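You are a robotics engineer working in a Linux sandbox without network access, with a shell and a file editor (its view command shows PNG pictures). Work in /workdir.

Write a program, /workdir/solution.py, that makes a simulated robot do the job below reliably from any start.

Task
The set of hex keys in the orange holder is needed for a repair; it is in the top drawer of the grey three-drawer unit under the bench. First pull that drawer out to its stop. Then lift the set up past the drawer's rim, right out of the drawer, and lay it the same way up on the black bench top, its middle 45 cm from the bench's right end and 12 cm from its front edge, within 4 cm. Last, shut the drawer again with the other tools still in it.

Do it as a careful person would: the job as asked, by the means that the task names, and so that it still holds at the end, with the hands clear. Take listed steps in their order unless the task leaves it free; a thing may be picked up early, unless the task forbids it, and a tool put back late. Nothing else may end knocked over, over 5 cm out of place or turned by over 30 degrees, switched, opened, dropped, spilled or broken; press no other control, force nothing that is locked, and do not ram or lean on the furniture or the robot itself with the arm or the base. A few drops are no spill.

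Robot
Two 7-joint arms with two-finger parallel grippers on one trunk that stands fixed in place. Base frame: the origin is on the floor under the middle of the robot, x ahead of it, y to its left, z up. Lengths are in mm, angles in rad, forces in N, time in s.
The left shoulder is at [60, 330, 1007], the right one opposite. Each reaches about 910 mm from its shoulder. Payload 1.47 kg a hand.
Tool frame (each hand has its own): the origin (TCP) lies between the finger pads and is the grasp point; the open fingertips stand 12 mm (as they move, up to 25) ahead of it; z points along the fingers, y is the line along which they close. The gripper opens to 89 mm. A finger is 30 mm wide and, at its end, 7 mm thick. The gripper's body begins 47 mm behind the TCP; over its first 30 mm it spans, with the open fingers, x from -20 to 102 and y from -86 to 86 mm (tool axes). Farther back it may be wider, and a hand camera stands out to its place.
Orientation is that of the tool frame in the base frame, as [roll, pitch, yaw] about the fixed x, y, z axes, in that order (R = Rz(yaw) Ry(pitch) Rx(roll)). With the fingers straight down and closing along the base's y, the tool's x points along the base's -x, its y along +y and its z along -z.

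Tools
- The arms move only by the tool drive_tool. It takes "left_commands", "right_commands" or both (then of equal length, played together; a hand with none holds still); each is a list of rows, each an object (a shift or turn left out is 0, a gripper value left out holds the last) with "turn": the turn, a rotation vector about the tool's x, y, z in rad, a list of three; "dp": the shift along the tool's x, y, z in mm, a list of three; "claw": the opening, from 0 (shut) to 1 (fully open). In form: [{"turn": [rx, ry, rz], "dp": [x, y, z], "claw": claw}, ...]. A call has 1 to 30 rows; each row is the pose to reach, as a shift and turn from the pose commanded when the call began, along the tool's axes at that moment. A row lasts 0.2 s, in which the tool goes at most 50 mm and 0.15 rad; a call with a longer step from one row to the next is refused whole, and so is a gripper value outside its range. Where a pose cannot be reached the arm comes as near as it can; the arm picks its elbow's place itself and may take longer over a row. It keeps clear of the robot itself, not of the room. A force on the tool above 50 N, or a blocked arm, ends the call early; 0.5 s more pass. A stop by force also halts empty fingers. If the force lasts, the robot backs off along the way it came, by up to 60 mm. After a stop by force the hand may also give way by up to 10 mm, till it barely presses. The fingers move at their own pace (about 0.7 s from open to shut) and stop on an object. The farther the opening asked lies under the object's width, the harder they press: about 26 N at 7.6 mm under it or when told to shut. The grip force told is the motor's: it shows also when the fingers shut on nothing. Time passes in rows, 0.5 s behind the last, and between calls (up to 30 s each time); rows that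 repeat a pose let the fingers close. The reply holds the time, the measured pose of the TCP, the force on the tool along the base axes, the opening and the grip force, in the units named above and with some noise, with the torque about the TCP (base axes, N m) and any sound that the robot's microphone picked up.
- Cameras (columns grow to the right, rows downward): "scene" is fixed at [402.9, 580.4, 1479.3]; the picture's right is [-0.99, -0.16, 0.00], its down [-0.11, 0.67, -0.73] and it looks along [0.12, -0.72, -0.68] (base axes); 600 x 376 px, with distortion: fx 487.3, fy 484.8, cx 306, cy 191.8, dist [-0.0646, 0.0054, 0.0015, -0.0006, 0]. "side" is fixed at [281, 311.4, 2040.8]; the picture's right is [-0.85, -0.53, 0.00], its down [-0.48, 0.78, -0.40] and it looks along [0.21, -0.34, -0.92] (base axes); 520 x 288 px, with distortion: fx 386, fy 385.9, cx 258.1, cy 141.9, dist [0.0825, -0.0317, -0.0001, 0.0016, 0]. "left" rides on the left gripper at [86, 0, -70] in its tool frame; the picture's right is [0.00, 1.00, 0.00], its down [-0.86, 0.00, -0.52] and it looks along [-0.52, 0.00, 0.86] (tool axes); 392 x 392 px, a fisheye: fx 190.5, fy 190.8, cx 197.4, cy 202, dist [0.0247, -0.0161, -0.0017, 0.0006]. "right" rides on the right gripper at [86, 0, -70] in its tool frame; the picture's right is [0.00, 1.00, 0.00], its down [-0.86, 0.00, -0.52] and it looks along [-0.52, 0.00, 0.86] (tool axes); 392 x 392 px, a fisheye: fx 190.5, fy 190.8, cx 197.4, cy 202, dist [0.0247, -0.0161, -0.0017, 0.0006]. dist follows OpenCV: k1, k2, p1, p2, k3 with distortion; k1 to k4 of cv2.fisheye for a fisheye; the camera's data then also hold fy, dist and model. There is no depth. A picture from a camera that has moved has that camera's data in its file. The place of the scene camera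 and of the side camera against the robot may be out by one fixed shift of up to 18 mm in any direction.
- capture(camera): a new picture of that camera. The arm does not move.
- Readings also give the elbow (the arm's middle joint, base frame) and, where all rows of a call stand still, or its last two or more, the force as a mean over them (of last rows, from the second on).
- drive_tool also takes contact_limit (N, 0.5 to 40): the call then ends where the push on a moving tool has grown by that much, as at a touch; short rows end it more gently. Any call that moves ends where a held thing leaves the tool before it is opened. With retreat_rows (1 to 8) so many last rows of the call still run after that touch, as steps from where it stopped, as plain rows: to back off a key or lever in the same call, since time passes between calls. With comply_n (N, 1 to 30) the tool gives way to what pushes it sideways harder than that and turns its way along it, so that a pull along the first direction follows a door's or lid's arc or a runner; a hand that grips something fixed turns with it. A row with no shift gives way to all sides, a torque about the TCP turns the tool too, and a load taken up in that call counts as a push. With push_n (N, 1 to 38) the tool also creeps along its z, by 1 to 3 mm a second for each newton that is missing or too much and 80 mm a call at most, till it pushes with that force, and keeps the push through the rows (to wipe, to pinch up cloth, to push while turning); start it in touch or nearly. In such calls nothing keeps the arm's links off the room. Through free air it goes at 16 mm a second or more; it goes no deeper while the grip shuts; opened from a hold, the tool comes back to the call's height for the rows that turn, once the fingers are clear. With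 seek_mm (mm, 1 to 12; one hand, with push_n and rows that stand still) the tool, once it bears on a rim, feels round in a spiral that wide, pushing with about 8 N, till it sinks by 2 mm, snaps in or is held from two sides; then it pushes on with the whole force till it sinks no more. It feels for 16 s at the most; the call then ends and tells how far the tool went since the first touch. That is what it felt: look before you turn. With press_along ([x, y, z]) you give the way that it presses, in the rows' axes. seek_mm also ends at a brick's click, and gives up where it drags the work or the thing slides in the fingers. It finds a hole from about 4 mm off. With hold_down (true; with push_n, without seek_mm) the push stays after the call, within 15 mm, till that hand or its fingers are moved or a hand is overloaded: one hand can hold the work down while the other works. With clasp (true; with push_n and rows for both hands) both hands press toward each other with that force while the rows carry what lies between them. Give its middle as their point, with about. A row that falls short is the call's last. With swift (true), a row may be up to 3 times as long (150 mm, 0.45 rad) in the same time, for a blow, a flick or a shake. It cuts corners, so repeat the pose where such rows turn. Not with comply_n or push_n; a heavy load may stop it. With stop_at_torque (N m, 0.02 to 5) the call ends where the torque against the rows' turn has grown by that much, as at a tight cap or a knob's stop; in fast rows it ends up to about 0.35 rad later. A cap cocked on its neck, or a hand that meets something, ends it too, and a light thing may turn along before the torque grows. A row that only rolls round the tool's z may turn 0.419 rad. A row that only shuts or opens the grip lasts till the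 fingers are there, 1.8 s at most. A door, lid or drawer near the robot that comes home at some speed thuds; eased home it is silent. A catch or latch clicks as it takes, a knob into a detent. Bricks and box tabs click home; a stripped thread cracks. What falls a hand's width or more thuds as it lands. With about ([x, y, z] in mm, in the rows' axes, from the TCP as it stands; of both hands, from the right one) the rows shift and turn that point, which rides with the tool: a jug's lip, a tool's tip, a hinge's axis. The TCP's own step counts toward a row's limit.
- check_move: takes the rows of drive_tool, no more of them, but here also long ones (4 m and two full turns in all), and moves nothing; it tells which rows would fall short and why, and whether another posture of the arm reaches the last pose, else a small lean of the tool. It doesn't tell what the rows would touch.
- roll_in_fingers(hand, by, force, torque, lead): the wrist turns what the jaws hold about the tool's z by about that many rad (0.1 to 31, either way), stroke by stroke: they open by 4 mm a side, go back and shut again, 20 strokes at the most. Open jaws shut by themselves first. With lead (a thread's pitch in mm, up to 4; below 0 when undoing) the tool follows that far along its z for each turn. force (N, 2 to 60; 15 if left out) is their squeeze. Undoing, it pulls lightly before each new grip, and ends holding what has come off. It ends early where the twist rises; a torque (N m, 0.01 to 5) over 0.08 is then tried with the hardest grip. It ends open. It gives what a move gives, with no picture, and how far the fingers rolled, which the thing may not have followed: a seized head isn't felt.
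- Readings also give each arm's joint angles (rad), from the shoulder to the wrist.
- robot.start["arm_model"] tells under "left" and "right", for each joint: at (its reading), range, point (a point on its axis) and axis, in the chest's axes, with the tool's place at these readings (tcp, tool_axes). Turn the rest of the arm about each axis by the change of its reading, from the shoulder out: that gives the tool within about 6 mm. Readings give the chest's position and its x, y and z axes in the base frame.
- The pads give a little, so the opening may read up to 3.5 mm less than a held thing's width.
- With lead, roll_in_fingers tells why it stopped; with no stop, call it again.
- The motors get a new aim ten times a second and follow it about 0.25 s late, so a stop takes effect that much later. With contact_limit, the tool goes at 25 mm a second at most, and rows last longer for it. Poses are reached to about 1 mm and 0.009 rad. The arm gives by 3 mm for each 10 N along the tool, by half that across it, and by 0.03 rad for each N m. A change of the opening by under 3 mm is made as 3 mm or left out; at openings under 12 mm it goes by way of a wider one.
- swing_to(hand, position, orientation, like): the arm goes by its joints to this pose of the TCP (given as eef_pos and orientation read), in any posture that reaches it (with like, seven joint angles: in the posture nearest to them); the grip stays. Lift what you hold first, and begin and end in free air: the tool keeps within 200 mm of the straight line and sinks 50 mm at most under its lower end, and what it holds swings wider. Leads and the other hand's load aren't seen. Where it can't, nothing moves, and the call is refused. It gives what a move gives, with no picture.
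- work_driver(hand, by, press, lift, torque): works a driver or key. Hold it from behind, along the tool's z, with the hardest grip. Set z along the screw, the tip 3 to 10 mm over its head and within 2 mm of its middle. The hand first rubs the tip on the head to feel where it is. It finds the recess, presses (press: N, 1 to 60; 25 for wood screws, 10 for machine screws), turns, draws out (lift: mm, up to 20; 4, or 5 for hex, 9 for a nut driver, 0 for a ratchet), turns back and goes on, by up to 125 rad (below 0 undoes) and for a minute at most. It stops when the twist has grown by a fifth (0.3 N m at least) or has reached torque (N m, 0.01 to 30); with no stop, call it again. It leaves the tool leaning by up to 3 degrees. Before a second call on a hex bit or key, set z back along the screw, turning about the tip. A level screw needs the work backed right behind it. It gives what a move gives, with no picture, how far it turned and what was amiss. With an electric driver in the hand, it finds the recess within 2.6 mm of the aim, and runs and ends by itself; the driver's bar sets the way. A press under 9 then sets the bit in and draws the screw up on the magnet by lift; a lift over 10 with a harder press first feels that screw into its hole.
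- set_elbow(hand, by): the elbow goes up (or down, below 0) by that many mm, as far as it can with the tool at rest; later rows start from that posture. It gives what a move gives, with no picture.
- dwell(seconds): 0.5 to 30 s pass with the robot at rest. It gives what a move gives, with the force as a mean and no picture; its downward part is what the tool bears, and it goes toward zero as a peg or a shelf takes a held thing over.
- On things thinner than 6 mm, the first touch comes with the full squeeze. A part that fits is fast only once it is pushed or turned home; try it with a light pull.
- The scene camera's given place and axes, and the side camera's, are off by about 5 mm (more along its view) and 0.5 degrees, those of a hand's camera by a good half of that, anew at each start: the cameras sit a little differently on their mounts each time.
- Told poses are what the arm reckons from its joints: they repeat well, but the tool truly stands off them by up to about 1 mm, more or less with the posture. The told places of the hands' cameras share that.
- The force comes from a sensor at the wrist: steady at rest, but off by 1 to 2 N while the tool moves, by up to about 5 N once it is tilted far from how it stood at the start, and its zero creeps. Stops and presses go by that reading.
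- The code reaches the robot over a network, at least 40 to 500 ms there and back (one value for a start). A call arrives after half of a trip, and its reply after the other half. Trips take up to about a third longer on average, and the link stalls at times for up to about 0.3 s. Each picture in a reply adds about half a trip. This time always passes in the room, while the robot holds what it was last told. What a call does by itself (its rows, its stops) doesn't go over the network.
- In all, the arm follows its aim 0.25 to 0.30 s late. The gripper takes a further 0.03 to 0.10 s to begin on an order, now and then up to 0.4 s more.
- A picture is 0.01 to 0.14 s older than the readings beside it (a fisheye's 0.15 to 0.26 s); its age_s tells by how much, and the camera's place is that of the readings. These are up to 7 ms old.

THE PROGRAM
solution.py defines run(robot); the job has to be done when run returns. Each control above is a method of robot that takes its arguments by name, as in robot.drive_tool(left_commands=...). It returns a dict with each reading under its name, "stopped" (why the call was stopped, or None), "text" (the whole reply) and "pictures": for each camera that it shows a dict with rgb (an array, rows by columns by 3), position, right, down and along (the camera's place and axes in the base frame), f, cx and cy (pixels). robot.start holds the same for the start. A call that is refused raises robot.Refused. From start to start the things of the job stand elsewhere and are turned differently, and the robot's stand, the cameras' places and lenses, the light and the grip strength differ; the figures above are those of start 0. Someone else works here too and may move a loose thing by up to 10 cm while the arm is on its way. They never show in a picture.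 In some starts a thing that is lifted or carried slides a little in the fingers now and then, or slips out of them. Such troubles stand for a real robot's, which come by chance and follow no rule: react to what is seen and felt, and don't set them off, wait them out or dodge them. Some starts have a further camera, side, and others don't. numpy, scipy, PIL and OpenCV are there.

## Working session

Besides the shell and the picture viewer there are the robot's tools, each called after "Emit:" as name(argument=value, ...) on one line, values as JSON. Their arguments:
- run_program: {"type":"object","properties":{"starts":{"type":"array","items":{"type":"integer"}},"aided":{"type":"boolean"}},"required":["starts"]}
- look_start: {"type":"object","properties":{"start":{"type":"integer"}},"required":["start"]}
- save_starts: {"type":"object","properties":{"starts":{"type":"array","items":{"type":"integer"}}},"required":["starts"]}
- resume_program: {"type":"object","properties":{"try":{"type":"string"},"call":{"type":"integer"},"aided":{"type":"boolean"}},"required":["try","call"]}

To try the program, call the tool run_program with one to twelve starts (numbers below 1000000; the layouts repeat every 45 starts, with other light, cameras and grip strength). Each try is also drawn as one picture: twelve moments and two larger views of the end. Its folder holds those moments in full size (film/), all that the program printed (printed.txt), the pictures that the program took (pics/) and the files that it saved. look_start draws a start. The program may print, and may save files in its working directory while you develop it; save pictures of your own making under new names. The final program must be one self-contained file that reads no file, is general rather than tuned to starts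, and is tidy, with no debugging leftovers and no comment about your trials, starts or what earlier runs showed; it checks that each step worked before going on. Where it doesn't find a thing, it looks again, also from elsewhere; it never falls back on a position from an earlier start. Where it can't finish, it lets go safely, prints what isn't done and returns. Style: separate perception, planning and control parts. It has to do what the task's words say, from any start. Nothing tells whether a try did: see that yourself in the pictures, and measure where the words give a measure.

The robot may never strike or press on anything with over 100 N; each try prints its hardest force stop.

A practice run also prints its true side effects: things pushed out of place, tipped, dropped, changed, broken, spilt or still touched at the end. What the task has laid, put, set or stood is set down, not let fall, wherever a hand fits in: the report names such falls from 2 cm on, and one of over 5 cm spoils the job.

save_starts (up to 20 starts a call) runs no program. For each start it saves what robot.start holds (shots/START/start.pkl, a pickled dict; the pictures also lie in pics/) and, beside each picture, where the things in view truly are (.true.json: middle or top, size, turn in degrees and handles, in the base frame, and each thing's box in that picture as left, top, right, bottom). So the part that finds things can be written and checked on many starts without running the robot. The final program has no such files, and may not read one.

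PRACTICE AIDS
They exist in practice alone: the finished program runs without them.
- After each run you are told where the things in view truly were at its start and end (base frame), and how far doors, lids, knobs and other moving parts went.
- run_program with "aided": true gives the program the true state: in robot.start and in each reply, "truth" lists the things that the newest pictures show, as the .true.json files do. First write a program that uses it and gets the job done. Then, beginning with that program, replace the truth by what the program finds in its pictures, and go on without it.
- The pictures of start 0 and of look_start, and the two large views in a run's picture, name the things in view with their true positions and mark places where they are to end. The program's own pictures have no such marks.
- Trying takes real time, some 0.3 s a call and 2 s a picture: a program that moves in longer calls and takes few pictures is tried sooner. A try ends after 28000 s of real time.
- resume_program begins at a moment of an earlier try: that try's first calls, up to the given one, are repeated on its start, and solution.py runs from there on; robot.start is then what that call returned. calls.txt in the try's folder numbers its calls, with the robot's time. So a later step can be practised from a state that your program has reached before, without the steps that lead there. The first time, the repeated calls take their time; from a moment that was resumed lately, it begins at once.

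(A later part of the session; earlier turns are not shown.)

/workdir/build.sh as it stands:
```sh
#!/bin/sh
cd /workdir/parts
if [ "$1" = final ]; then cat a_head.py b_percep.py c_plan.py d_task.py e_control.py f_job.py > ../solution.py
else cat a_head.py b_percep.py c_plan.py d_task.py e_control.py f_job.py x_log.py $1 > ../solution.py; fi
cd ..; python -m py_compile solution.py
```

```bash
cd /workdir && ./build.sh final && wc -l solution.py && awk 'length>100{print FILENAME": "FNR}' solution.py; python - <<'E'
import ast,re,collections
src=open('solution.py').read(); t=ast.parse(src)
defs=set()
for n in ast.walk(t):
    if isinstance(n,(ast.FunctionDef,ast.ClassDef)): defs.add(n.name)
for n in t.body:
    if isinstance(n,ast.Assign):
        for x in n.targets:
            for y in ast.walk(x):
                if isinstance(y,ast.Name): defs.add(y.id)
    if isinstance(n,(ast.Import,ast.ImportFrom)):
        for a in n.names: defs.add(a.asname or a.name)
words=collections.Counter(re.findall(r'[A-Za-z_]\w*',src))
print('unused:',[d for d in defs if words[d]<2])
# unused locals / args
for f in ast.walk(t):
    if isinstance(f,ast.FunctionDef):
        loads={n.id for n in ast.walk(f) if isinstance(n,ast.Name) and isinstance(n.ctx,ast.Load)}
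        stores={n.id for n in ast.walk(f) if isinstance(n,ast.Name) and isinstance(n.ctx,ast.Store)}|{a.arg for a in f.args.args}
        u=[s for s in stores-loads if s not in('_','self')]
        if u: print(f.name,u)
print([l for l in src.splitlines() if re.search(r'truth|open\(|print\(|start \d|trial|debug|TODO',l)])
E
cat parts/b_percep.py
```

```text
1694 solution.py
unused: ['run']
['            print(f"Stopped: {reason}. Not done: {\', \'.join(name for name, _ in steps[index:])}.")', '    print("Done: the set lies on the bench and the drawer is shut.")']

# ----------------------------------------------------------------------------------------------
# Perception: from pictures to the places of the drawer unit, the bench and the set
# ----------------------------------------------------------------------------------------------

# The drawer unit's make, in its own axes: from the middle of the top drawer's handle, with x into
# the unit, y to the left and z up.
BAR_LENGTH, BAR_WIDTH = 168.0, 12.0
BAR_LEVELS = (0.0, -162.0, -387.0)
UNIT_FOOT = -570.0
PANEL = ((39.0, -207.0, -66.0), (57.0, 207.0, 62.0))
TRAY = ((57.0, -174.5, -45.0), (540.0, 174.5, 35.0))
TRAY_WALL = 11.0
TRAY_FLOOR = -33.0
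TRAVEL = 455.0
BENCH_HEIGHT, BENCH_SLAB = 800.0, 38.0
FISHEYE_FIELD = np.radians(62.0)

# The set's make, from its middle, with x along it and z towards its keys: two orange plates, the
# orange back between them, and the keys, each as (low corner, high corner, is it orange).
SET_SIZE = np.array([105.0, 36.0, 28.0])
SET_PARTS = (((-52, -18, -14), (52, -14, 14), True), ((-52, 14, -14), (52, 18, 14), True),
             ((-29, -14, -14), (29, 14, -10), True), ((-40, -14, -10), (40, 14, 9), False))


class View:
    """A picture with its camera."""

    def __init__(self, picture, hidden_by=()):
        """hidden_by: balls (x, y, z, radius) that block the camera's sight."""
        self.rgb = np.asarray(picture["rgb"], np.float32)
        self.grey = self.rgb.mean(-1)
        self.eye = np.array(picture["position"], float)
        axes = np.array([picture[name] for name in ("right", "down", "along")], float)
        self.axes = Rotation.from_matrix(axes).as_matrix()
        self.focal = np.array([picture["f"], picture.get("fy", picture["f"])])
        self.centre = np.array([picture["cx"], picture["cy"]])
        self.distortion = np.array(picture["dist"], float)[:4]
        self.open = self._open_sight(hidden_by)

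    def _open_sight(self, balls):
        rows, columns = np.indices(self.grey.shape)
        self.rays = self.ray(np.stack([columns, rows], -1))
        sight = self.rays @ self.axes[2] > np.cos(FISHEYE_FIELD)
        for ball in balls:
            distance = np.linalg.norm(ball[:3] - self.eye)
            if distance > 1.5 * ball[3]:
                rim = np.sqrt(distance ** 2 - (ball[3] + 2) ** 2)
                sight &= self.rays @ (ball[:3] - self.eye) < rim
        return sight

    def _bend(self, angle):
        return angle * np.polyval([*self.distortion[::-1], 1.0], angle ** 2)

    def project(self, points):
        local = (np.asarray(points, float) - self.eye) @ self.axes.T
        aside = np.maximum(np.hypot(local[..., 0], local[..., 1]), 1e-9)
        angle = np.arctan2(aside, local[..., 2])
        bent = self._bend(np.minimum(angle, 1.4)) + np.maximum(angle - 1.4, 0)
        return local[..., :2] * (bent / aside)[..., None] * self.focal + self.centre

    def ray(self, pixels):
        offset = (np.asarray(pixels, float) - self.centre) / self.focal
        bent = np.maximum(np.linalg.norm(offset, axis=-1, keepdims=True), 1e-9)
        angle = bent
        for _ in range(6):
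            angle = np.minimum(angle - (self._bend(angle) - bent), 1.4)
        return np.concatenate([offset / bent * np.sin(angle), np.cos(angle)], -1) @ self.axes

    def on_level(self, pixels, z):
        rays = self.ray(pixels)
        return self.eye + rays * (z - self.eye[2]) / rays[..., 2:]

    def sample(self, image, points):
        """An image's values where the points appear; zero outside it."""
        pixels = self.project(points)
        return ndimage.map_coordinates(np.asarray(image, np.float32),
                                       [pixels[..., 1], pixels[..., 0]], order=1)

    def sees(self, points):
        return self.sample(self.open, points) > 0.99


def level_grid(xs, ys, z=0.0):
    return np.stack(np.broadcast_arrays(xs[:, None], ys[None, :], z), -1).astype(float)


def bright_lines(view, width):
    """How far each pixel stands out above its surroundings, for things under this many pixels."""
    grey = cv2.GaussianBlur(view.grey, (0, 0), 0.8)
    disc = cv2.getStructuringElement(cv2.MORPH_ELLIPSE, (width, width))
    ground = cv2.morphologyEx(grey, cv2.MORPH_OPEN, disc)
    return (grey - ground) / (ground + 15) * view.open


@dataclass
class Drawer:
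    """The top drawer: its handle when shut, the way into the unit, and how far it is out.

    tools: points of the other tools in it, as they lie while it is open.
    """
    handle: np.ndarray
    yaw: float
    out: float = 0.0
    tools: tuple = ()

    @property
    def inward(self):
        return heading(self.yaw)

    @property
    def left(self):
        return np.cross(UP, self.inward)

    @property
    def origin(self):
        return self.handle - self.out * self.inward

    def at(self, *local):
        return local_to_base(self.origin, self.yaw, local)

    def shows(self, eye, points):
        """Whether the drawer's front and walls leave the sight from the eye to the points free."""
        eye, points = (base_to_local(self.origin, self.yaw, p) for p in (eye, points))
        _, (panel_back, _, panel_top) = PANEL
        (front, _, _), (_, side, rim) = TRAY
        at_rim, at_top = (
            points + (eye - points) * np.clip((z - points[:, 2:]) / (eye - points)[:, 2:], 0, 1)
            for z in (rim, panel_top))
        inside = (at_rim[:, 0] > front + TRAY_WALL) & (np.abs(at_rim[:, 1]) < side - TRAY_WALL)
        return inside & (at_top[:, 0] > panel_back) | (points[:, 2] > panel_top)


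@dataclass
class Bench:
    """The bench top: its front right corner, and the way from its front edge to its back."""
    corner: np.ndarray
    yaw: float

    def at(self, *local):
        return local_to_base(self.corner, self.yaw, local)

    @property
    def goal(self):
        return self.at(GOAL_FROM_FRONT, GOAL_FROM_END, 0)

    def inward_of_edge(self, point):
        return (point - self.corner) @ heading(self.yaw)

    def bears(self, keys):
        return abs(keys.foot[2] - self.corner[2]) < SET_SIZE[2]


@dataclass
class KeySet:
    """The set of hex keys: the ground under its middle, its long axis, and how it lies.

    roll: quarter turns about that axis from having its keys up; 1 or -1 is on a side, and a half
    stands for any lie that is not flat.
    """
    foot: np.ndarray
    yaw: float
    roll: float = 0

    @property
    def size(self):
        return np.abs(turn([1, 0, 0], self.roll * np.pi / 2)) @ SET_SIZE

    @property
    def middle(self):
        return self.foot + self.size[2] / 2 * UP

    @property
    def corners(self):
        unit_box = np.array(list(itertools.product((-0.49, 0.49), (-0.5, 0.5), (0.05, 0.95))))
        return local_to_base(self.foot, self.yaw, unit_box * self.size)

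    def rolls_from(self, other, after=0):
        """How many quarter turns it is from lying the other's way up, after this many more."""
        return abs(abs((self.roll + after + 1) % 4 - 1) - abs(other.roll))

    def is_near(self, other, distance, degrees):
        return (other is not None and np.linalg.norm(other.foot - self.foot) < distance
                and abs(fold(other.yaw - self.yaw)) < np.radians(degrees)
                and not self.rolls_from(other))

    def looks_orange(self, eye, rays):
        """For each ray from the eye, whether it first meets an orange part of the set."""
        axes = turn(UP, self.yaw) @ turn([1, 0, 0], self.roll * np.pi / 2)
        eye, rays = (eye - self.middle) @ axes, rays @ axes + 1e-9
        nearest, orange = np.full(len(rays), np.inf), np.zeros(len(rays), bool)
        for low, high, is_orange in SET_PARTS:
            depths = (np.array([low, high])[:, None] - eye) / rays
            enters, leaves = depths.min(0).max(-1), depths.max(0).min(-1)
            hit = enters < np.minimum(leaves, nearest)
            nearest[hit], orange[hit] = enters[hit], is_orange
        return orange


def spot_drawer_unit(views, cell=5.0):
    """Search the robot's surroundings for bright bars above one another; None if unsure."""
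    xs, ys = np.arange(250, 1100, cell), np.arange(-900, 900, cell)
    maps = []
    for view in views:
        lines = np.minimum(bright_lines(view, 9), 1.0)
        maps.append([view.sample(lines, level_grid(xs, ys, level - UNIT_FOOT))
                     for level in BAR_LEVELS])
    offsets = level_grid(*[np.arange(-30, 31) * cell] * 2)
    scores, yaws = np.zeros((2, len(xs), len(ys)))
    for yaw in np.radians(np.arange(-90, 90, 3.0)):
        across, along, _ = np.abs(np.moveaxis(base_to_local(0, yaw, offsets), -1, 0))
        bar = (across <= BAR_WIDTH / 2) & (along <= BAR_LENGTH / 2)
        beyond = (across <= BAR_WIDTH / 2) & (np.abs(along - BAR_LENGTH / 2 - 35) <= 25)
        beside = (np.abs(across - 30) <= 15) & (along <= BAR_LENGTH / 2)
        kernel = np.float32(bar / bar.sum() - beyond / beyond.sum() - beside / beside.sum())
        score = 0.0
        for levels in maps:
            top, middle, low = (cv2.dilate(np.maximum(cv2.filter2D(level, -1, kernel), 0),
                                           np.ones((3, 3))) for level in levels)
            upper = np.sqrt(top * middle)
            score = score + upper + 0.5 * np.minimum(low, upper)
        yaws = np.where(score > scores, yaw, yaws)
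        scores = np.maximum(score, scores)
    i, j = np.unravel_index(np.argmax(scores), scores.shape)
    rival = scores[np.hypot(xs[:, None] - xs[i], ys - ys[j]) > 80].max()
    handle = np.array([xs[i], ys[j], -UNIT_FOOT])
    yaw = yaws[i, j] + (0 if heading(yaws[i, j]) @ handle > 0 else np.pi)
    return Drawer(handle, yaw) if scores[i, j] > max(0.4, 1.1 * rival) else None


def bench_over(drawer):
    """A first idea of the bench, to aim the camera: flush with the unit, its end beside it."""
    return Bench(drawer.at(-20, -400, UNIT_FOOT + BENCH_HEIGHT), drawer.yaw)


def edge_steps(view, bench, edge, shifts, width):
    """How much darker it is inside than outside of one edge of the bench top, along that edge.

    edge: 0 for the front, 1 for the right end; shifts: of the edge inwards, one row for each.
    """
    inward, along = (heading(bench.yaw + k * np.pi / 2) for k in (edge, 1 - edge))
    steps = np.linspace(15, (600, 220)[edge], 60)
    points = bench.corner + np.multiply.outer(shifts, inward)[:, None] + np.outer(steps, along)
    points[..., 2] -= BENCH_SLAB * ((view.eye - points) @ inward < 0)
    both = np.stack([points - width * inward, points + width * inward])
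    outside, inside = view.sample(view.grey, both)
    return (outside - inside) / (outside + inside + 20) * view.sees(both).all(0)


def measure_bench(views, guess):
    """Fit the bench top's front edge and right end to the views; None if they do not show it."""
    def strength(bench, edge, shifts, width, ceiling):
        steps = [edge_steps(view, bench, edge, np.array(shifts, float), width) for view in views]
        return np.mean(np.tanh(np.array(steps) / ceiling), axis=(0, 2))

    def varied(values):
        return Bench(bench.corner + values[:3], bench.yaw + values[3] / 300)

    def misfit(values, width):
        edges = sum(strength(varied(values), edge, [0], width, 0.5)[0] for edge in (0, 1))
        return (values[2] / 60) ** 2 - edges

    shifts, changes = np.arange(-150, 151, 3.0), np.radians(np.arange(-9, 9.1, 0.75))
    turned = [replace(guess, yaw=guess.yaw + change) for change in changes]
    table = np.array([strength(bench, 0, shifts, 7, 0.15) for bench in turned])
    i, j = np.unravel_index(np.argmax(table), table.shape)
    bench = replace(turned[i], corner=turned[i].at(shifts[j], 0, 0))
    bench.corner = bench.at(0, shifts[np.argmax(strength(bench, 1, shifts, 7, 0.15))], 0)
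    options = {"initial_simplex": np.vstack([np.zeros(4), 4 * np.eye(4)]), "xatol": 0.3}
    for width in (5, 2.5):
        fit = optimize.minimize(misfit, np.zeros(4), (width,), "Nelder-Mead", options=options)
        bench = varied(fit.x)
    return bench if all(strength(bench, edge, [0], 5, 0.15)[0] > 0.35 for edge in (0, 1)) else None


def sight_bar_ends(view, drawer, reach=45):
    """The ends of the handle that a view shows near their expected place, as (sign, ray)."""
    across = unit(np.cross(drawer.left, view.eye - drawer.origin))

    def offsets(margin):
        return np.meshgrid(*(np.arange(-half - margin, half + margin + 1) for half in (100, 15)))

    a, b = offsets(reach)
    points = drawer.origin + a[..., None] * drawer.left + b[..., None] * across
    seen = np.float32(view.sees(points))
    strip = np.float32(np.log(view.sample(view.grey, points) + 10)) * seen

    def mean_over(window):
        window = np.float32(window / window.sum())
        total, share = (cv2.matchTemplate(image, window, cv2.TM_CCORR) for image in (strip, seen))
        return np.where(share > 0.4, total / np.maximum(share, 0.4), np.nan)

    a, b = offsets(0)
    on_length, on_width = np.abs(a) <= (BAR_LENGTH + 4) / 2, np.abs(b) < BAR_WIDTH / 2
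    bar, ends = mean_over(on_length & on_width), mean_over(~on_length & on_width)
    sides = np.maximum(mean_over(on_length & (b > 7)), mean_over(on_length & (b < -7)))
    score = np.nan_to_num(np.minimum(bar - sides, bar - ends) + 0.5 * (2 * bar - sides - ends))
    i, j = np.unravel_index(np.argmax(score), score.shape)
    if score[i, j] < 0.2:
        return []
    middle, sights = drawer.origin + (j - reach) * drawer.left + (i - reach) * across, []
    for sign in (1, -1):
        line = middle + sign * np.outer(BAR_LENGTH / 2 + np.arange(-24, 28, 0.5), drawer.left)
        band = line + np.arange(-4, 5)[:, None, None] * across
        fall = -ndimage.gaussian_filter1d(view.sample(view.grey, band).mean(0), 3, order=1)
        k = np.argmax(fall * ndimage.minimum_filter1d(view.sees(line), 9))
        brightness = view.sample(view.grey, line[:k + 1]).mean()
        if view.sees(line[:k + 8]).all() and fall[k] > 0.02 * brightness:
            sights.append((sign, unit(line[k] - view.eye)))
    return sights


def find_handle(views, drawer):
    """The middle of the handle, from the lines of sight to its ends; None unless they agree."""
    lines = []
    for view in views:
        near_side = unit(np.cross(np.cross(drawer.left, view.eye - drawer.origin), drawer.left))
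        for sign, ray in sight_bar_ends(view, drawer):
            rim = sign * BAR_LENGTH / 2 * drawer.left + BAR_WIDTH / 2 * near_side
            lines.append((view.eye - rim, np.eye(3) - np.outer(ray, ray)))
    normal = sum((across for _, across in lines), np.zeros((3, 3)))
    if np.linalg.eigvalsh(normal)[0] < 0.1:
        return None
    handle = np.linalg.solve(normal, sum(across @ point for point, across in lines))
    miss = max(np.linalg.norm(across @ (handle - point)) for point, across in lines)
    return handle if miss < 8 else None


def orange_mask(view):
    logs = np.log(cv2.GaussianBlur(view.rgb, (0, 0), 0.7) + 12)
    logs -= np.median((logs - logs[..., 1:2])[view.open], axis=0)
    red, green, blue = np.moveaxis(logs, -1, 0)
    orange = (red - green > 0.27) & (green - blue > 0.05) & (green - blue < 2.2 * (red - green))
    return ndimage.binary_opening(orange & view.open, np.ones((2, 2)))


def fit_set(view, drawer, pixels, ground, roll):
    """The set whose outline best wraps these orange pixels, and by how many mm it misses them."""
    level = ground + SET_SIZE[2] / 2
    points = view.on_level(pixels, level)[:, :2]
    (x, y), (a, b), angle = cv2.minAreaRect(np.float32(points))
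    yaw = np.radians(angle + (90 if b > a else 0))
    directions = np.array([heading(yaw + k * np.pi / 12)[:2] for k in range(24)]).T
    extents = (points @ directions).max(0)

    def placed(values):
        return KeySet(np.array([*values[:2], ground]), values[2] / 50, roll)

    def in_sight(corners):
        return view.sees(corners) & drawer.shows(view.eye, corners)

    def misses(values):
        corners = placed(values).corners
        rays = corners - view.eye
        reach = (view.eye + rays * (level - view.eye[2]) / rays[:, 2:])[:, :2] @ directions
        miss = extents - reach.max(0) - values[3]
        hidden = ~in_sight(corners)[reach.argmax(0)]
        return np.append(np.where(hidden, np.maximum(miss, 0.1 * miss), miss), values[3])

    fit = optimize.least_squares(misses, [x, y, 50 * yaw, 0], loss="soft_l1", f_scale=2)
    keys = placed(fit.x)
    if in_sight(keys.corners).mean() < 0.5:
        return keys, np.inf
    return keys, np.sqrt(np.mean(fit.fun ** 2)) + abs(fit.x[3]) / 4


def colour_misfit(view, drawer, orange, keys, radius=65.0):
    """The area (square mm) round the set that is orange and should not be, or the other way."""
    towards = keys.middle - view.eye
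    near = view.rays @ towards > (towards @ towards) / np.hypot(radius, np.linalg.norm(towards))
    rays = view.rays[near]
    wrong = view.open[near] & drawer.shows(view.eye, view.eye + rays * towards[2] / rays[:, 2:])
    for slack in 3.0 * np.vstack([view.axes[:2], -view.axes[:2]]):
        wrong &= orange[near] != keys.looks_orange(view.eye + slack, rays)
    return np.pi * radius ** 2 * wrong.mean()


def find_set(view, bench, drawer, propped=False):
    """The set, if the view shows it in the open drawer or on the bench top before the goal.

    propped: take it to rest on another thing in the drawer, so that it fits only roughly.
    """
    (front, right, _), (back, left, _) = TRAY
    grounds, slack = [], 3.0 if propped else 1.0
    if not propped:
        grounds.append((bench.at(0, GOAL_FROM_END, 0), bench.yaw, (-10, -220), (270, 220)))
    if drawer.out > TRAVEL / 2:
        grounds.append((drawer.at(0, 0, TRAY_FLOOR), drawer.yaw, (front, right), (back, left)))
    orange, fits = orange_mask(view), []
    orange &= view.rays[..., 2] < -0.3
    for origin, yaw, low, high in grounds:
        pixels = np.argwhere(orange)[:, ::-1]
        if view.eye[2] < origin[2] + 60 or not len(pixels):
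            continue
        places = base_to_local(origin, yaw, view.on_level(pixels, origin[2] + SET_SIZE[2] / 2))
        within = np.all((places[:, :2] >= low) & (places[:, :2] < high), axis=1)
        pixels, cells = pixels[within], np.int32((places[within, :2] - low) / 4)
        covered = np.zeros(np.subtract(high, low).astype(int) // 4 + 1, bool)
        covered[tuple(cells.T)] = True
        patches, _ = ndimage.label(ndimage.binary_dilation(covered, np.ones((9, 9))))
        groups = patches[tuple(cells.T)]
        fits += [fit_set(view, drawer, pixels[groups == group], origin[2], roll)
                 for group in np.unique(groups) if np.sum(groups == group) >= 40 for roll in (0, 1)]
    lies = [(miss + colour_misfit(view, drawer, orange, lie) / 100, lie)
            for keys, miss in fits if miss < 4.0 * slack
            for lie in (keys, replace(keys, roll=2 - 3 * keys.roll))]
    misfit, keys = min(lies, key=lambda lie: lie[0], default=(np.inf, None))
    if misfit >= 12.0 * slack:
        return None
    return replace(keys, roll=0.5) if propped else keys


def find_other_tools(view, drawer, keys):
    """Points of the dark or coloured things, other than the set, on the drawer's light floor."""
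    (front, right, _), (_, left, _) = TRAY
    grid = level_grid(np.arange(front + 30, TRAVEL, 5), np.arange(right + 30, left - 30, 5))
    points = local_to_base(drawer.at(0, 0, TRAY_FLOOR + 10), drawer.yaw, grid)
    light = view.sample(view.rgb.min(-1), points)
    dark = light < 0.5 * cv2.morphologyEx(light, cv2.MORPH_CLOSE, np.ones((15, 15)))
    off_set = np.abs(base_to_local(keys.foot, keys.yaw, points)) - keys.size / 2
    dark &= ndimage.minimum_filter(view.sees(points), 5) & (off_set[..., :2].max(-1) > 15)
    points = points[::2, ::2][ndimage.binary_opening(dark, np.ones((2, 2)))[::2, ::2]]
    return tuple(points[drawer.shows(view.eye, points)])
```

Emit:
run_program(starts=[38,39,40,41,42,43,44], aided=false)

```text
start 38: the program ran to its end; ended at 230 s after 121 calls; force stops 0; side effects: none; picture: runs/028_start38/film.png
truly, at the start (base frame, mm): top drawer unit drawer middle [779.0, 609.0, 554.0], slid to 0.0 (shut 0.0, open 455.0); right bench end top [792.0, 438.0, 800.0], turned -45.0 degrees
truly, at the end (base frame, mm): top drawer unit drawer middle [779.0, 609.0, 554.0], slid to 0.0 (shut 0.0, open 455.0); hex key set middle [635.0, 561.0, 814.0], turned -60.0 degrees; right bench end top [792.0, 438.0, 800.0], turned -45.0 degrees
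truly, parts that move: top drawer unit drawer slides from 0 (shut) to 455 (open) mm: 0 at the start, 0 to 455 on the way, 0 at the end; kitchen scale tare button slides from 0 (shut) to 2 (open) mm: -0 at the start, -0 to -0 on the way, -0 at the end; middle drawer unit drawer slides from 0 (shut) to 455 (open) mm: 0 at the start, 0 to 0 on the way, 0 at the end; charge button slides from 0 (shut) to 2 (open) mm: -0 at the start, -0 to -0 on the way, -0 at the end; cooling fan rotor turns from 0 (shut) to 360 (open) degrees: -0 at the start, -0 to -0 on the way, -0 at the end; ultrasonic start button slides from 0 (shut) to 2 (open) mm: -0 at the start, -0 to -0 on the way, -0 at the end; right charger contact slides from 0 (shut) to 3 (open) mm: -0 at the start, -0 to -0 on the way, -0 at the end; battery test button slides from 0 (shut) to 2 (open) mm: -0 at the start, -0 to -0 on the way, -0 at the end
Done: the set lies on the bench and the drawer is shut.

start 39: the program ran to its end; ended at 239 s after 143 calls; force stops 0; side effects: none; picture: runs/028_start39/film.png
truly, at the start (base frame, mm): top drawer unit drawer middle [931.0, -70.0, 554.0], slid to 0.0 (shut 0.0, open 455.0); right bench end top [820.0, -200.0, 800.0], turned -90.0 degrees; repair ticket middle [770.0, -280.0, 800.0], turned -85.0 degrees
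truly, at the end (base frame, mm): top drawer unit drawer middle [931.0, -70.0, 554.0], slid to 0.0 (shut 0.0, open 455.0); hex key set middle [790.0, 2.0, 814.0], turned 50.0 degrees; right bench end top [820.0, -200.0, 800.0], turned -90.0 degrees
truly, parts that move: top drawer unit drawer slides from 0 (shut) to 455 (open) mm: 0 at the start, 0 to 455 on the way, 0 at the end; kitchen scale tare button slides from 0 (shut) to 2 (open) mm: -0 at the start, -0 to -0 on the way, -0 at the end; charge button slides from 0 (shut) to 2 (open) mm: -0 at the start, -0 to -0 on the way, -0 at the end; cooling fan rotor turns from 0 (shut) to 360 (open) degrees: -0 at the start, -0 to -0 on the way, -0 at the end; middle drawer unit drawer slides from 0 (shut) to 455 (open) mm: 0 at the start, 0 to 0 on the way, 0 at the end; right charger contact slides from 0 (shut) to 3 (open) mm: -0 at the start, -0 to -0 on the way, -0 at the end; left charger contact slides from 0 (shut) to 3 (open) mm: -0 at the start, -0 to -0 on the way, -0 at the end; battery test button slides from 0 (shut) to 2 (open) mm: -0 at the start, -0 to -0 on the way, -0 at the end
Done: the set lies on the bench and the drawer is shut.

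start 40: the program ran to its end; ended at 236 s after 126 calls; force stops 0; side effects: none; picture: runs/028_start40/film.png
truly, at the start (base frame, mm): top drawer unit drawer middle [708.0, 609.0, 554.0], slid to 0.0 (shut 0.0, open 455.0); right bench end top [721.0, 438.0, 800.0], turned -45.0 degrees; repair ticket middle [742.0, 346.0, 800.0], turned -40.0 degrees; charge button middle [665.0, 735.0, 825.0], slid to -0.0 (shut 0.0, open 2.0)
truly, at the end (base frame, mm): top drawer unit drawer middle [708.0, 609.0, 554.0], slid to 0.0 (shut 0.0, open 455.0); hex key set middle [560.0, 559.0, 814.0], turned -30.0 degrees; right bench end top [721.0, 438.0, 800.0], turned -45.0 degrees
truly, parts that move: top drawer unit drawer slides from 0 (shut) to 455 (open) mm: 0 at the start, 0 to 455 on the way, 0 at the end; charge button slides from 0 (shut) to 2 (open) mm: -0 at the start, -0 to -0 on the way, -0 at the end; kitchen scale tare button slides from 0 (shut) to 2 (open) mm: -0 at the start, -0 to -0 on the way, -0 at the end; middle drawer unit drawer slides from 0 (shut) to 455 (open) mm: 0 at the start, 0 to 0 on the way, 0 at the end; cooling fan rotor turns from 0 (shut) to 360 (open) degrees: -0 at the start, -0 to -0 on the way, -0 at the end; ultrasonic start button slides from 0 (shut) to 2 (open) mm: -0 at the start, -0 to -0 on the way, -0 at the end; right charger contact slides from 0 (shut) to 3 (open) mm: -0 at the start, -0 to -0 on the way, -0 at the end; left charger contact slides from 0 (shut) to 3 (open) mm: -0 at the start, -0 to -0 on the way, -0 at the end
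Done: the set lies on the bench and the drawer is shut.

start 41: the program ran to its end; ended at 207 s after 114 calls; force stops 0; side effects: none; picture: runs/028_start41/film.png
truly, at the start (base frame, mm): top drawer unit drawer middle [931.0, -20.0, 554.0], slid to 0.0 (shut 0.0, open 455.0); right bench end top [820.0, -150.0, 800.0], turned -90.0 degrees; repair ticket middle [770.0, -230.0, 800.0], turned -85.0 degrees
truly, at the end (base frame, mm): top drawer unit drawer middle [931.0, -20.0, 554.0], slid to 0.0 (shut 0.0, open 455.0); hex key set middle [795.0, 51.0, 814.0], turned 50.0 degrees; right bench end top [820.0, -150.0, 800.0], turned -90.0 degrees
truly, parts that move: top drawer unit drawer slides from 0 (shut) to 455 (open) mm: 0 at the start, 0 to 455 on the way, 0 at the end; kitchen scale tare button slides from 0 (shut) to 2 (open) mm: -0 at the start, -0 to -0 on the way, -0 at the end; middle drawer unit drawer slides from 0 (shut) to 455 (open) mm: 0 at the start, 0 to 0 on the way, 0 at the end; charge button slides from 0 (shut) to 2 (open) mm: -0 at the start, -0 to -0 on the way, -0 at the end; cooling fan rotor turns from 0 (shut) to 360 (open) degrees: -0 at the start, -0 to -0 on the way, -0 at the end; right charger contact slides from 0 (shut) to 3 (open) mm: -0 at the start, -0 to -0 on the way, -0 at the end; left charger contact slides from 0 (shut) to 3 (open) mm: -0 at the start, -0 to -0 on the way, -0 at the end; ultrasonic start button slides from 0 (shut) to 2 (open) mm: -0 at the start, -0 to -0 on the way, -0 at the end
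Done: the set lies on the bench and the drawer is shut.

start 42: the program ran to its end; ended at 203 s after 119 calls; force stops 0; side effects: none; picture: runs/028_start42/film.png
truly, at the start (base frame, mm): top drawer unit drawer middle [778.0, 680.0, 554.0], slid to 0.0 (shut 0.0, open 455.0); right bench end top [792.0, 509.0, 800.0], turned -45.0 degrees
truly, at the end (base frame, mm): top drawer unit drawer middle [778.0, 680.0, 554.0], slid to 0.0 (shut 0.0, open 455.0); hex key set middle [627.0, 634.0, 814.0], turned 95.0 degrees; right bench end top [792.0, 509.0, 800.0], turned -45.0 degrees
truly, parts that move: top drawer unit drawer slides from 0 (shut) to 455 (open) mm: 0 at the start, 0 to 455 on the way, 0 at the end; kitchen scale tare button slides from 0 (shut) to 2 (open) mm: -0 at the start, -0 to -0 on the way, -0 at the end; middle drawer unit drawer slides from 0 (shut) to 455 (open) mm: 0 at the start, 0 to 0 on the way, 0 at the end; cooling fan rotor turns from 0 (shut) to 360 (open) degrees: -0 at the start, -0 to -0 on the way, -0 at the end; charge button slides from 0 (shut) to 2 (open) mm: -0 at the start, -0 to -0 on the way, -0 at the end; right charger contact slides from 0 (shut) to 3 (open) mm: -0 at the start, -0 to -0 on the way, -0 at the end; left charger contact slides from 0 (shut) to 3 (open) mm: -0 at the start, -0 to -0 on the way, -0 at the end; battery test button slides from 0 (shut) to 2 (open) mm: -0 at the start, -0 to -0 on the way, -0 at the end
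Done: the set lies on the bench and the drawer is shut.

start 43: the program ran to its end; ended at 270 s after 140 calls; force stops 0; side effects: none; picture: runs/028_start43/film.png
truly, at the start (base frame, mm): top drawer unit drawer middle [881.0, 30.0, 554.0], slid to 0.0 (shut 0.0, open 455.0); right bench end top [770.0, -100.0, 800.0], turned -90.0 degrees; repair ticket middle [720.0, -180.0, 800.0], turned -85.0 degrees
truly, at the end (base frame, mm): top drawer unit drawer middle [881.0, 30.0, 554.0], slid to 0.0 (shut 0.0, open 455.0); hex key set middle [741.0, 101.0, 814.0], turned -1.0 degrees; right bench end top [770.0, -100.0, 800.0], turned -90.0 degrees
truly, parts that move: top drawer unit drawer slides from 0 (shut) to 455 (open) mm: 0 at the start, 0 to 455 on the way, 0 at the end; kitchen scale tare button slides from 0 (shut) to 2 (open) mm: -0 at the start, -0 to -0 on the way, -0 at the end; charge button slides from 0 (shut) to 2 (open) mm: -0 at the start, -0 to -0 on the way, -0 at the end; cooling fan rotor turns from 0 (shut) to 360 (open) degrees: -0 at the start, -0 to -0 on the way, -0 at the end; middle drawer unit drawer slides from 0 (shut) to 455 (open) mm: 0 at the start, 0 to 0 on the way, 0 at the end; left charger contact slides from 0 (shut) to 3 (open) mm: -0 at the start, -0 to -0 on the way, -0 at the end; battery test button slides from 0 (shut) to 2 (open) mm: -0 at the start, -0 to -0 on the way, -0 at the end; battery tester contact slides from 0 (shut) to 3 (open) mm: -0 at the start, -0 to -0 on the way, -0 at the end
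Done: the set lies on the bench and the drawer is shut.

start 44: the program ran to its end; ended at 206 s after 118 calls; force stops 0; side effects: none; picture: runs/028_start44/film.png
truly, at the start (base frame, mm): top drawer unit drawer middle [779.0, 609.0, 554.0], slid to 0.0 (shut 0.0, open 455.0); right bench end top [792.0, 438.0, 800.0], turned -45.0 degrees; rechargeable battery middle [789.0, 648.0, 811.0], turned -45.0 degrees
truly, at the end (base frame, mm): top drawer unit drawer middle [779.0, 609.0, 554.0], slid to 0.0 (shut 0.0, open 455.0); hex key set middle [630.0, 562.0, 814.0], turned -110.0 degrees; right bench end top [792.0, 438.0, 800.0], turned -45.0 degrees
truly, parts that move: top drawer unit drawer slides from 0 (shut) to 455 (open) mm: 0 at the start, 0 to 455 on the way, 0 at the end; kitchen scale tare button slides from 0 (shut) to 2 (open) mm: -0 at the start, -0 to -0 on the way, -0 at the end; middle drawer unit drawer slides from 0 (shut) to 455 (open) mm: 0 at the start, 0 to 0 on the way, 0 at the end; cooling fan rotor turns from 0 (shut) to 360 (open) degrees: -0 at the start, -0 to -0 on the way, -0 at the end; charge button slides from 0 (shut) to 2 (open) mm: -0 at the start, -0 to -0 on the way, -0 at the end; right charger contact slides from 0 (shut) to 3 (open) mm: -0 at the start, -0 to -0 on the way, -0 at the end; left charger contact slides from 0 (shut) to 3 (open) mm: -0 at the start, -0 to -0 on the way, -0 at the end
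Done: the set lies on the bench and the drawer is shut.
```

```bash
cd /workdir && cp solution.py tmp/final_v2.py && cat res.py; ls runs/028_start38; python - <<'E'
import numpy as np
rows={38:((792,438),-45,(635,561)),39:((820,-200),-90,(790,2)),40:((721,438),-45,(560,559)),41:((820,-150),-90,(795,51)),42:((792,509),-45,(627,634)),43:((770,-100),-90,(741,101)),44:((792,438),-45,(630,562))}
for s,(c,t,m) in rows.items():
    y=np.radians(t+90); i=np.array([np.cos(y),np.sin(y)]); l=np.array([-i[1],i[0]])
    d=np.array(m)-c; print(s,'from front',round(d@i+150),'from end',round(d@l+250),'err',round(np.hypot(d@i+30,d@l-200),1))
E
for s in 38 39 40 41 42 43 44; do echo $s $(grep -c capture runs/028_start$s/calls.txt) $(grep -ci 'stop\|left the\|slip\|thud' runs/028_start$s/calls.txt); done; sed -n 1,200p runs/028_start43/calls.txt | cut -c1-150 | tail -n 100
```

```text
import sys,glob,pickle,re,numpy as np
for d in sorted(glob.glob(f'runs/{sys.argv[1]}_*')):
    L=open(d+'/log.txt').read(); 
    F=[np.linalg.norm(eval(m)) for m in re.findall(r' F (\[[^\]]*\])',L)]
    dev=[float(x) for x in re.findall(r'dev ([\d.]+)',L)]
    stops=[l[:200] for l in L.split('\n') if ('stopped' in l and 'changed by as much' not in l) or 'REFUSED' in l or 'fall short' in l]
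    first=re.search(r">> find_set.*(\{.*\})",L)
    print(d[5:],'Fmax %.0f dev %.2f'%(max(F),max(dev)),'none',L.count('] None'),re.findall(r'== bring_set (tilt.*cost [\d.]+)',L),first and first.group(1))
    for s in stops: print('     ',s[:60],'...',s[-90:])
calls.txt
film
film.png
pics
printed.txt
solution.py
38 from front 126 from end 448 err 6.3
39 from front 120 from end 452 err 2.0
40 from front 122 from end 449 err 1.8
41 from front 125 from end 451 err 5.1
42 from front 122 from end 455 err 5.3
43 from front 121 from end 451 err 1.4
44 from front 123 from end 452 err 3.8
38 11 0
39 15 0
40 11 0
41 11 0
42 11 0
43 11 0
44 11 0
41 75.8 s drive_tool
42 77.6 s drive_tool
43 78.7 s swing_to
44 79.8 s swing_to
45 81.5 s swing_to
46 81.8 s check_move
47 84.5 s drive_tool
48 87.2 s drive_tool
49 91.3 s drive_tool
50 97.4 s drive_tool
51 98.5 s drive_tool
52 99.9 s drive_tool
53 101.1 s swing_to
54 102.5 s swing_to
55 103.9 s swing_to
56 105.3 s drive_tool
57 106.6 s dwell
58 106.9 s capture
59 119.7 s drive_tool
60 121.4 s swing_to
61 123.0 s swing_to
62 125.1 s swing_to
63 125.6 s check_move
64 126.9 s dwell
65 127.2 s capture
66 128.4 s drive_tool
67 132.0 s drive_tool
68 133.3 s dwell
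69 133.5 s capture
70 136.1 s drive_tool
71 138.3 s drive_tool
72 140.2 s drive_tool
73 142.3 s drive_tool
74 145.3 s drive_tool
75 146.9 s drive_tool
76 150.4 s drive_tool
77 151.6 s drive_tool
78 153.7 s drive_tool
79 155.0 s dwell
80 155.3 s capture
81 159.6 s drive_tool
82 160.8 s swing_to
83 162.8 s swing_to
84 165.2 s swing_to
85 165.5 s check_move
86 168.8 s drive_tool
87 170.9 s drive_tool
88 176.5 s drive_tool
89 178.3 s drive_tool
90 179.7 s drive_tool
91 182.2 s swing_to
92 183.8 s swing_to
93 185.0 s swing_to
94 186.1 s swing_to
95 187.2 s swing_to
96 188.4 s drive_tool
97 188.7 s check_move
98 191.3 s drive_tool
99 193.9 s drive_tool
100 200.7 s drive_tool
101 202.2 s drive_tool
102 203.8 s drive_tool
103 205.0 s drive_tool
104 206.7 s drive_tool
105 208.3 s swing_to
106 210.0 s swing_to
107 211.6 s swing_to
108 213.3 s swing_to
109 214.6 s swing_to
110 215.8 s swing_to
111 217.1 s swing_to
112 217.4 s check_move
113 220.0 s drive_tool
114 222.3 s drive_tool
115 229.1 s drive_tool
116 234.6 s drive_tool
117 235.8 s drive_tool
118 237.1 s drive_tool
119 238.3 s swing_to
120 239.8 s swing_to
121 241.5 s swing_to
122 243.3 s swing_to
123 244.8 s drive_tool
124 246.1 s dwell
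125 246.4 s capture
126 248.2 s swing_to
127 249.5 s dwell
128 249.8 s capture
129 251.5 s swing_to
130 253.0 s swing_to
131 254.0 s swing_to
132 255.8 s swing_to
133 257.1 s dwell
134 257.4 s capture
135 259.5 s swing_to
136 261.3 s swing_to
137 263.2 s swing_to
138 265.9 s swing_to
139 267.6 s swing_to
140 270.3 s swing_to
```

View /workdir/runs/028_start43/film.png

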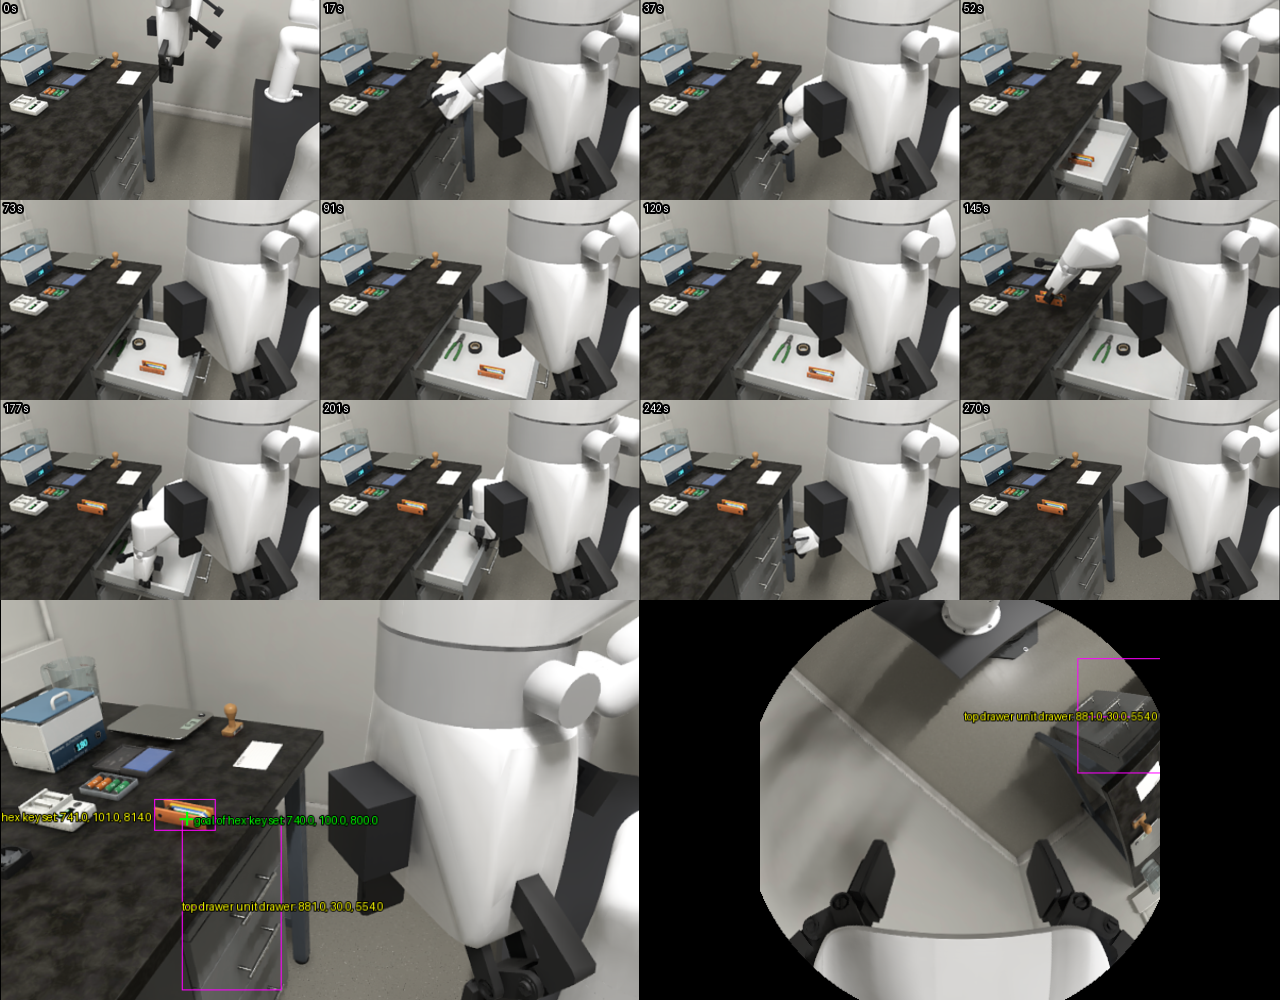

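```bash
cd /workdir && sed -n 30,115p runs/028_start39/calls.txt | awk '{printf "%s:%s:%s  ", $1,$2,$4} END{print ""}'; ls runs/028_start39/pics | grep png; python - <<'E'
from PIL import Image, ImageDraw
import glob
fs=[f for f in sorted(glob.glob('/workdir/runs/028_start39/pics/*.png'))]
fs=[f for f in fs if '000_' not in f][4:13]
W=Image.new('RGB',(392*3,392*3))
for i,f in enumerate(fs):
    im=Image.open(f).convert('RGB'); ImageDraw.Draw(im).text((4,4),f.split('/')[-1],fill=(255,255,0)); W.paste(im,(392*(i%3),392*(i//3)))
W.save('/workdir/tmp/v.png')
E
```

```text
30:41.4:swing_to  31:41.5:check_move  32:44.0:drive_tool  33:45.8:drive_tool  34:52.5:drive_tool  35:55.3:drive_tool  36:56.3:drive_tool  37:57.3:drive_tool  38:58.8:swing_to  39:59.8:swing_to  40:60.9:swing_to  41:62.4:swing_to  42:63.5:swing_to  43:64.5:drive_tool  44:64.6:check_move  45:67.0:drive_tool  46:68.8:drive_tool  47:75.5:drive_tool  48:79.0:drive_tool  49:85.1:drive_tool  50:86.5:drive_tool  51:87.5:drive_tool  52:88.6:swing_to  53:90.1:swing_to  54:91.3:drive_tool  55:92.4:dwell  56:92.4:capture  57:98.2:drive_tool  58:99.8:swing_to  59:101.2:swing_to  60:102.7:swing_to  61:104.2:swing_to  62:105.4:swing_to  63:105.5:check_move  64:106.6:dwell  65:106.6:capture  66:107.6:drive_tool  67:111.1:drive_tool  68:112.1:dwell  69:112.2:capture  70:114.8:drive_tool  71:116.8:drive_tool  72:118.8:drive_tool  73:120.9:drive_tool  74:122.1:drive_tool  75:123.3:drive_tool  76:124.4:dwell  77:124.5:capture  78:126.3:swing_to  79:127.7:drive_tool  80:128.8:dwell  81:128.8:capture  82:136.2:drive_tool  83:137.5:swing_to  84:138.8:swing_to  85:138.9:check_move  86:140.0:dwell  87:140.0:capture  88:141.0:drive_tool  89:144.4:drive_tool  90:145.5:dwell  91:145.5:capture  92:148.2:drive_tool  93:150.1:drive_tool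  94:151.9:drive_tool  95:153.7:drive_tool  96:156.3:drive_tool  97:157.9:drive_tool  98:160.1:drive_tool  99:161.1:drive_tool  100:162.4:drive_tool  101:163.5:dwell  102:163.6:capture  103:165.8:drive_tool  104:167.4:swing_to  105:168.9:swing_to  106:170.4:swing_to  107:170.6:check_move  108:172.9:drive_tool  109:175.6:drive_tool  110:182.2:drive_tool  111:188.0:drive_tool  112:189.4:drive_tool  113:190.5:drive_tool  114:192.0:drive_tool  115:193.9:swing_to  
000_left.png
000_right.png
000_scene.png
000_side.png
006_right.png
010_right.png
018_right.png
029_right.png
070_right.png
081_right.png
086_right.png
095_right.png
100_right.png
107_right.png
112_right.png
125_right.png
159_right.png
162_right.png
168_right.png
```

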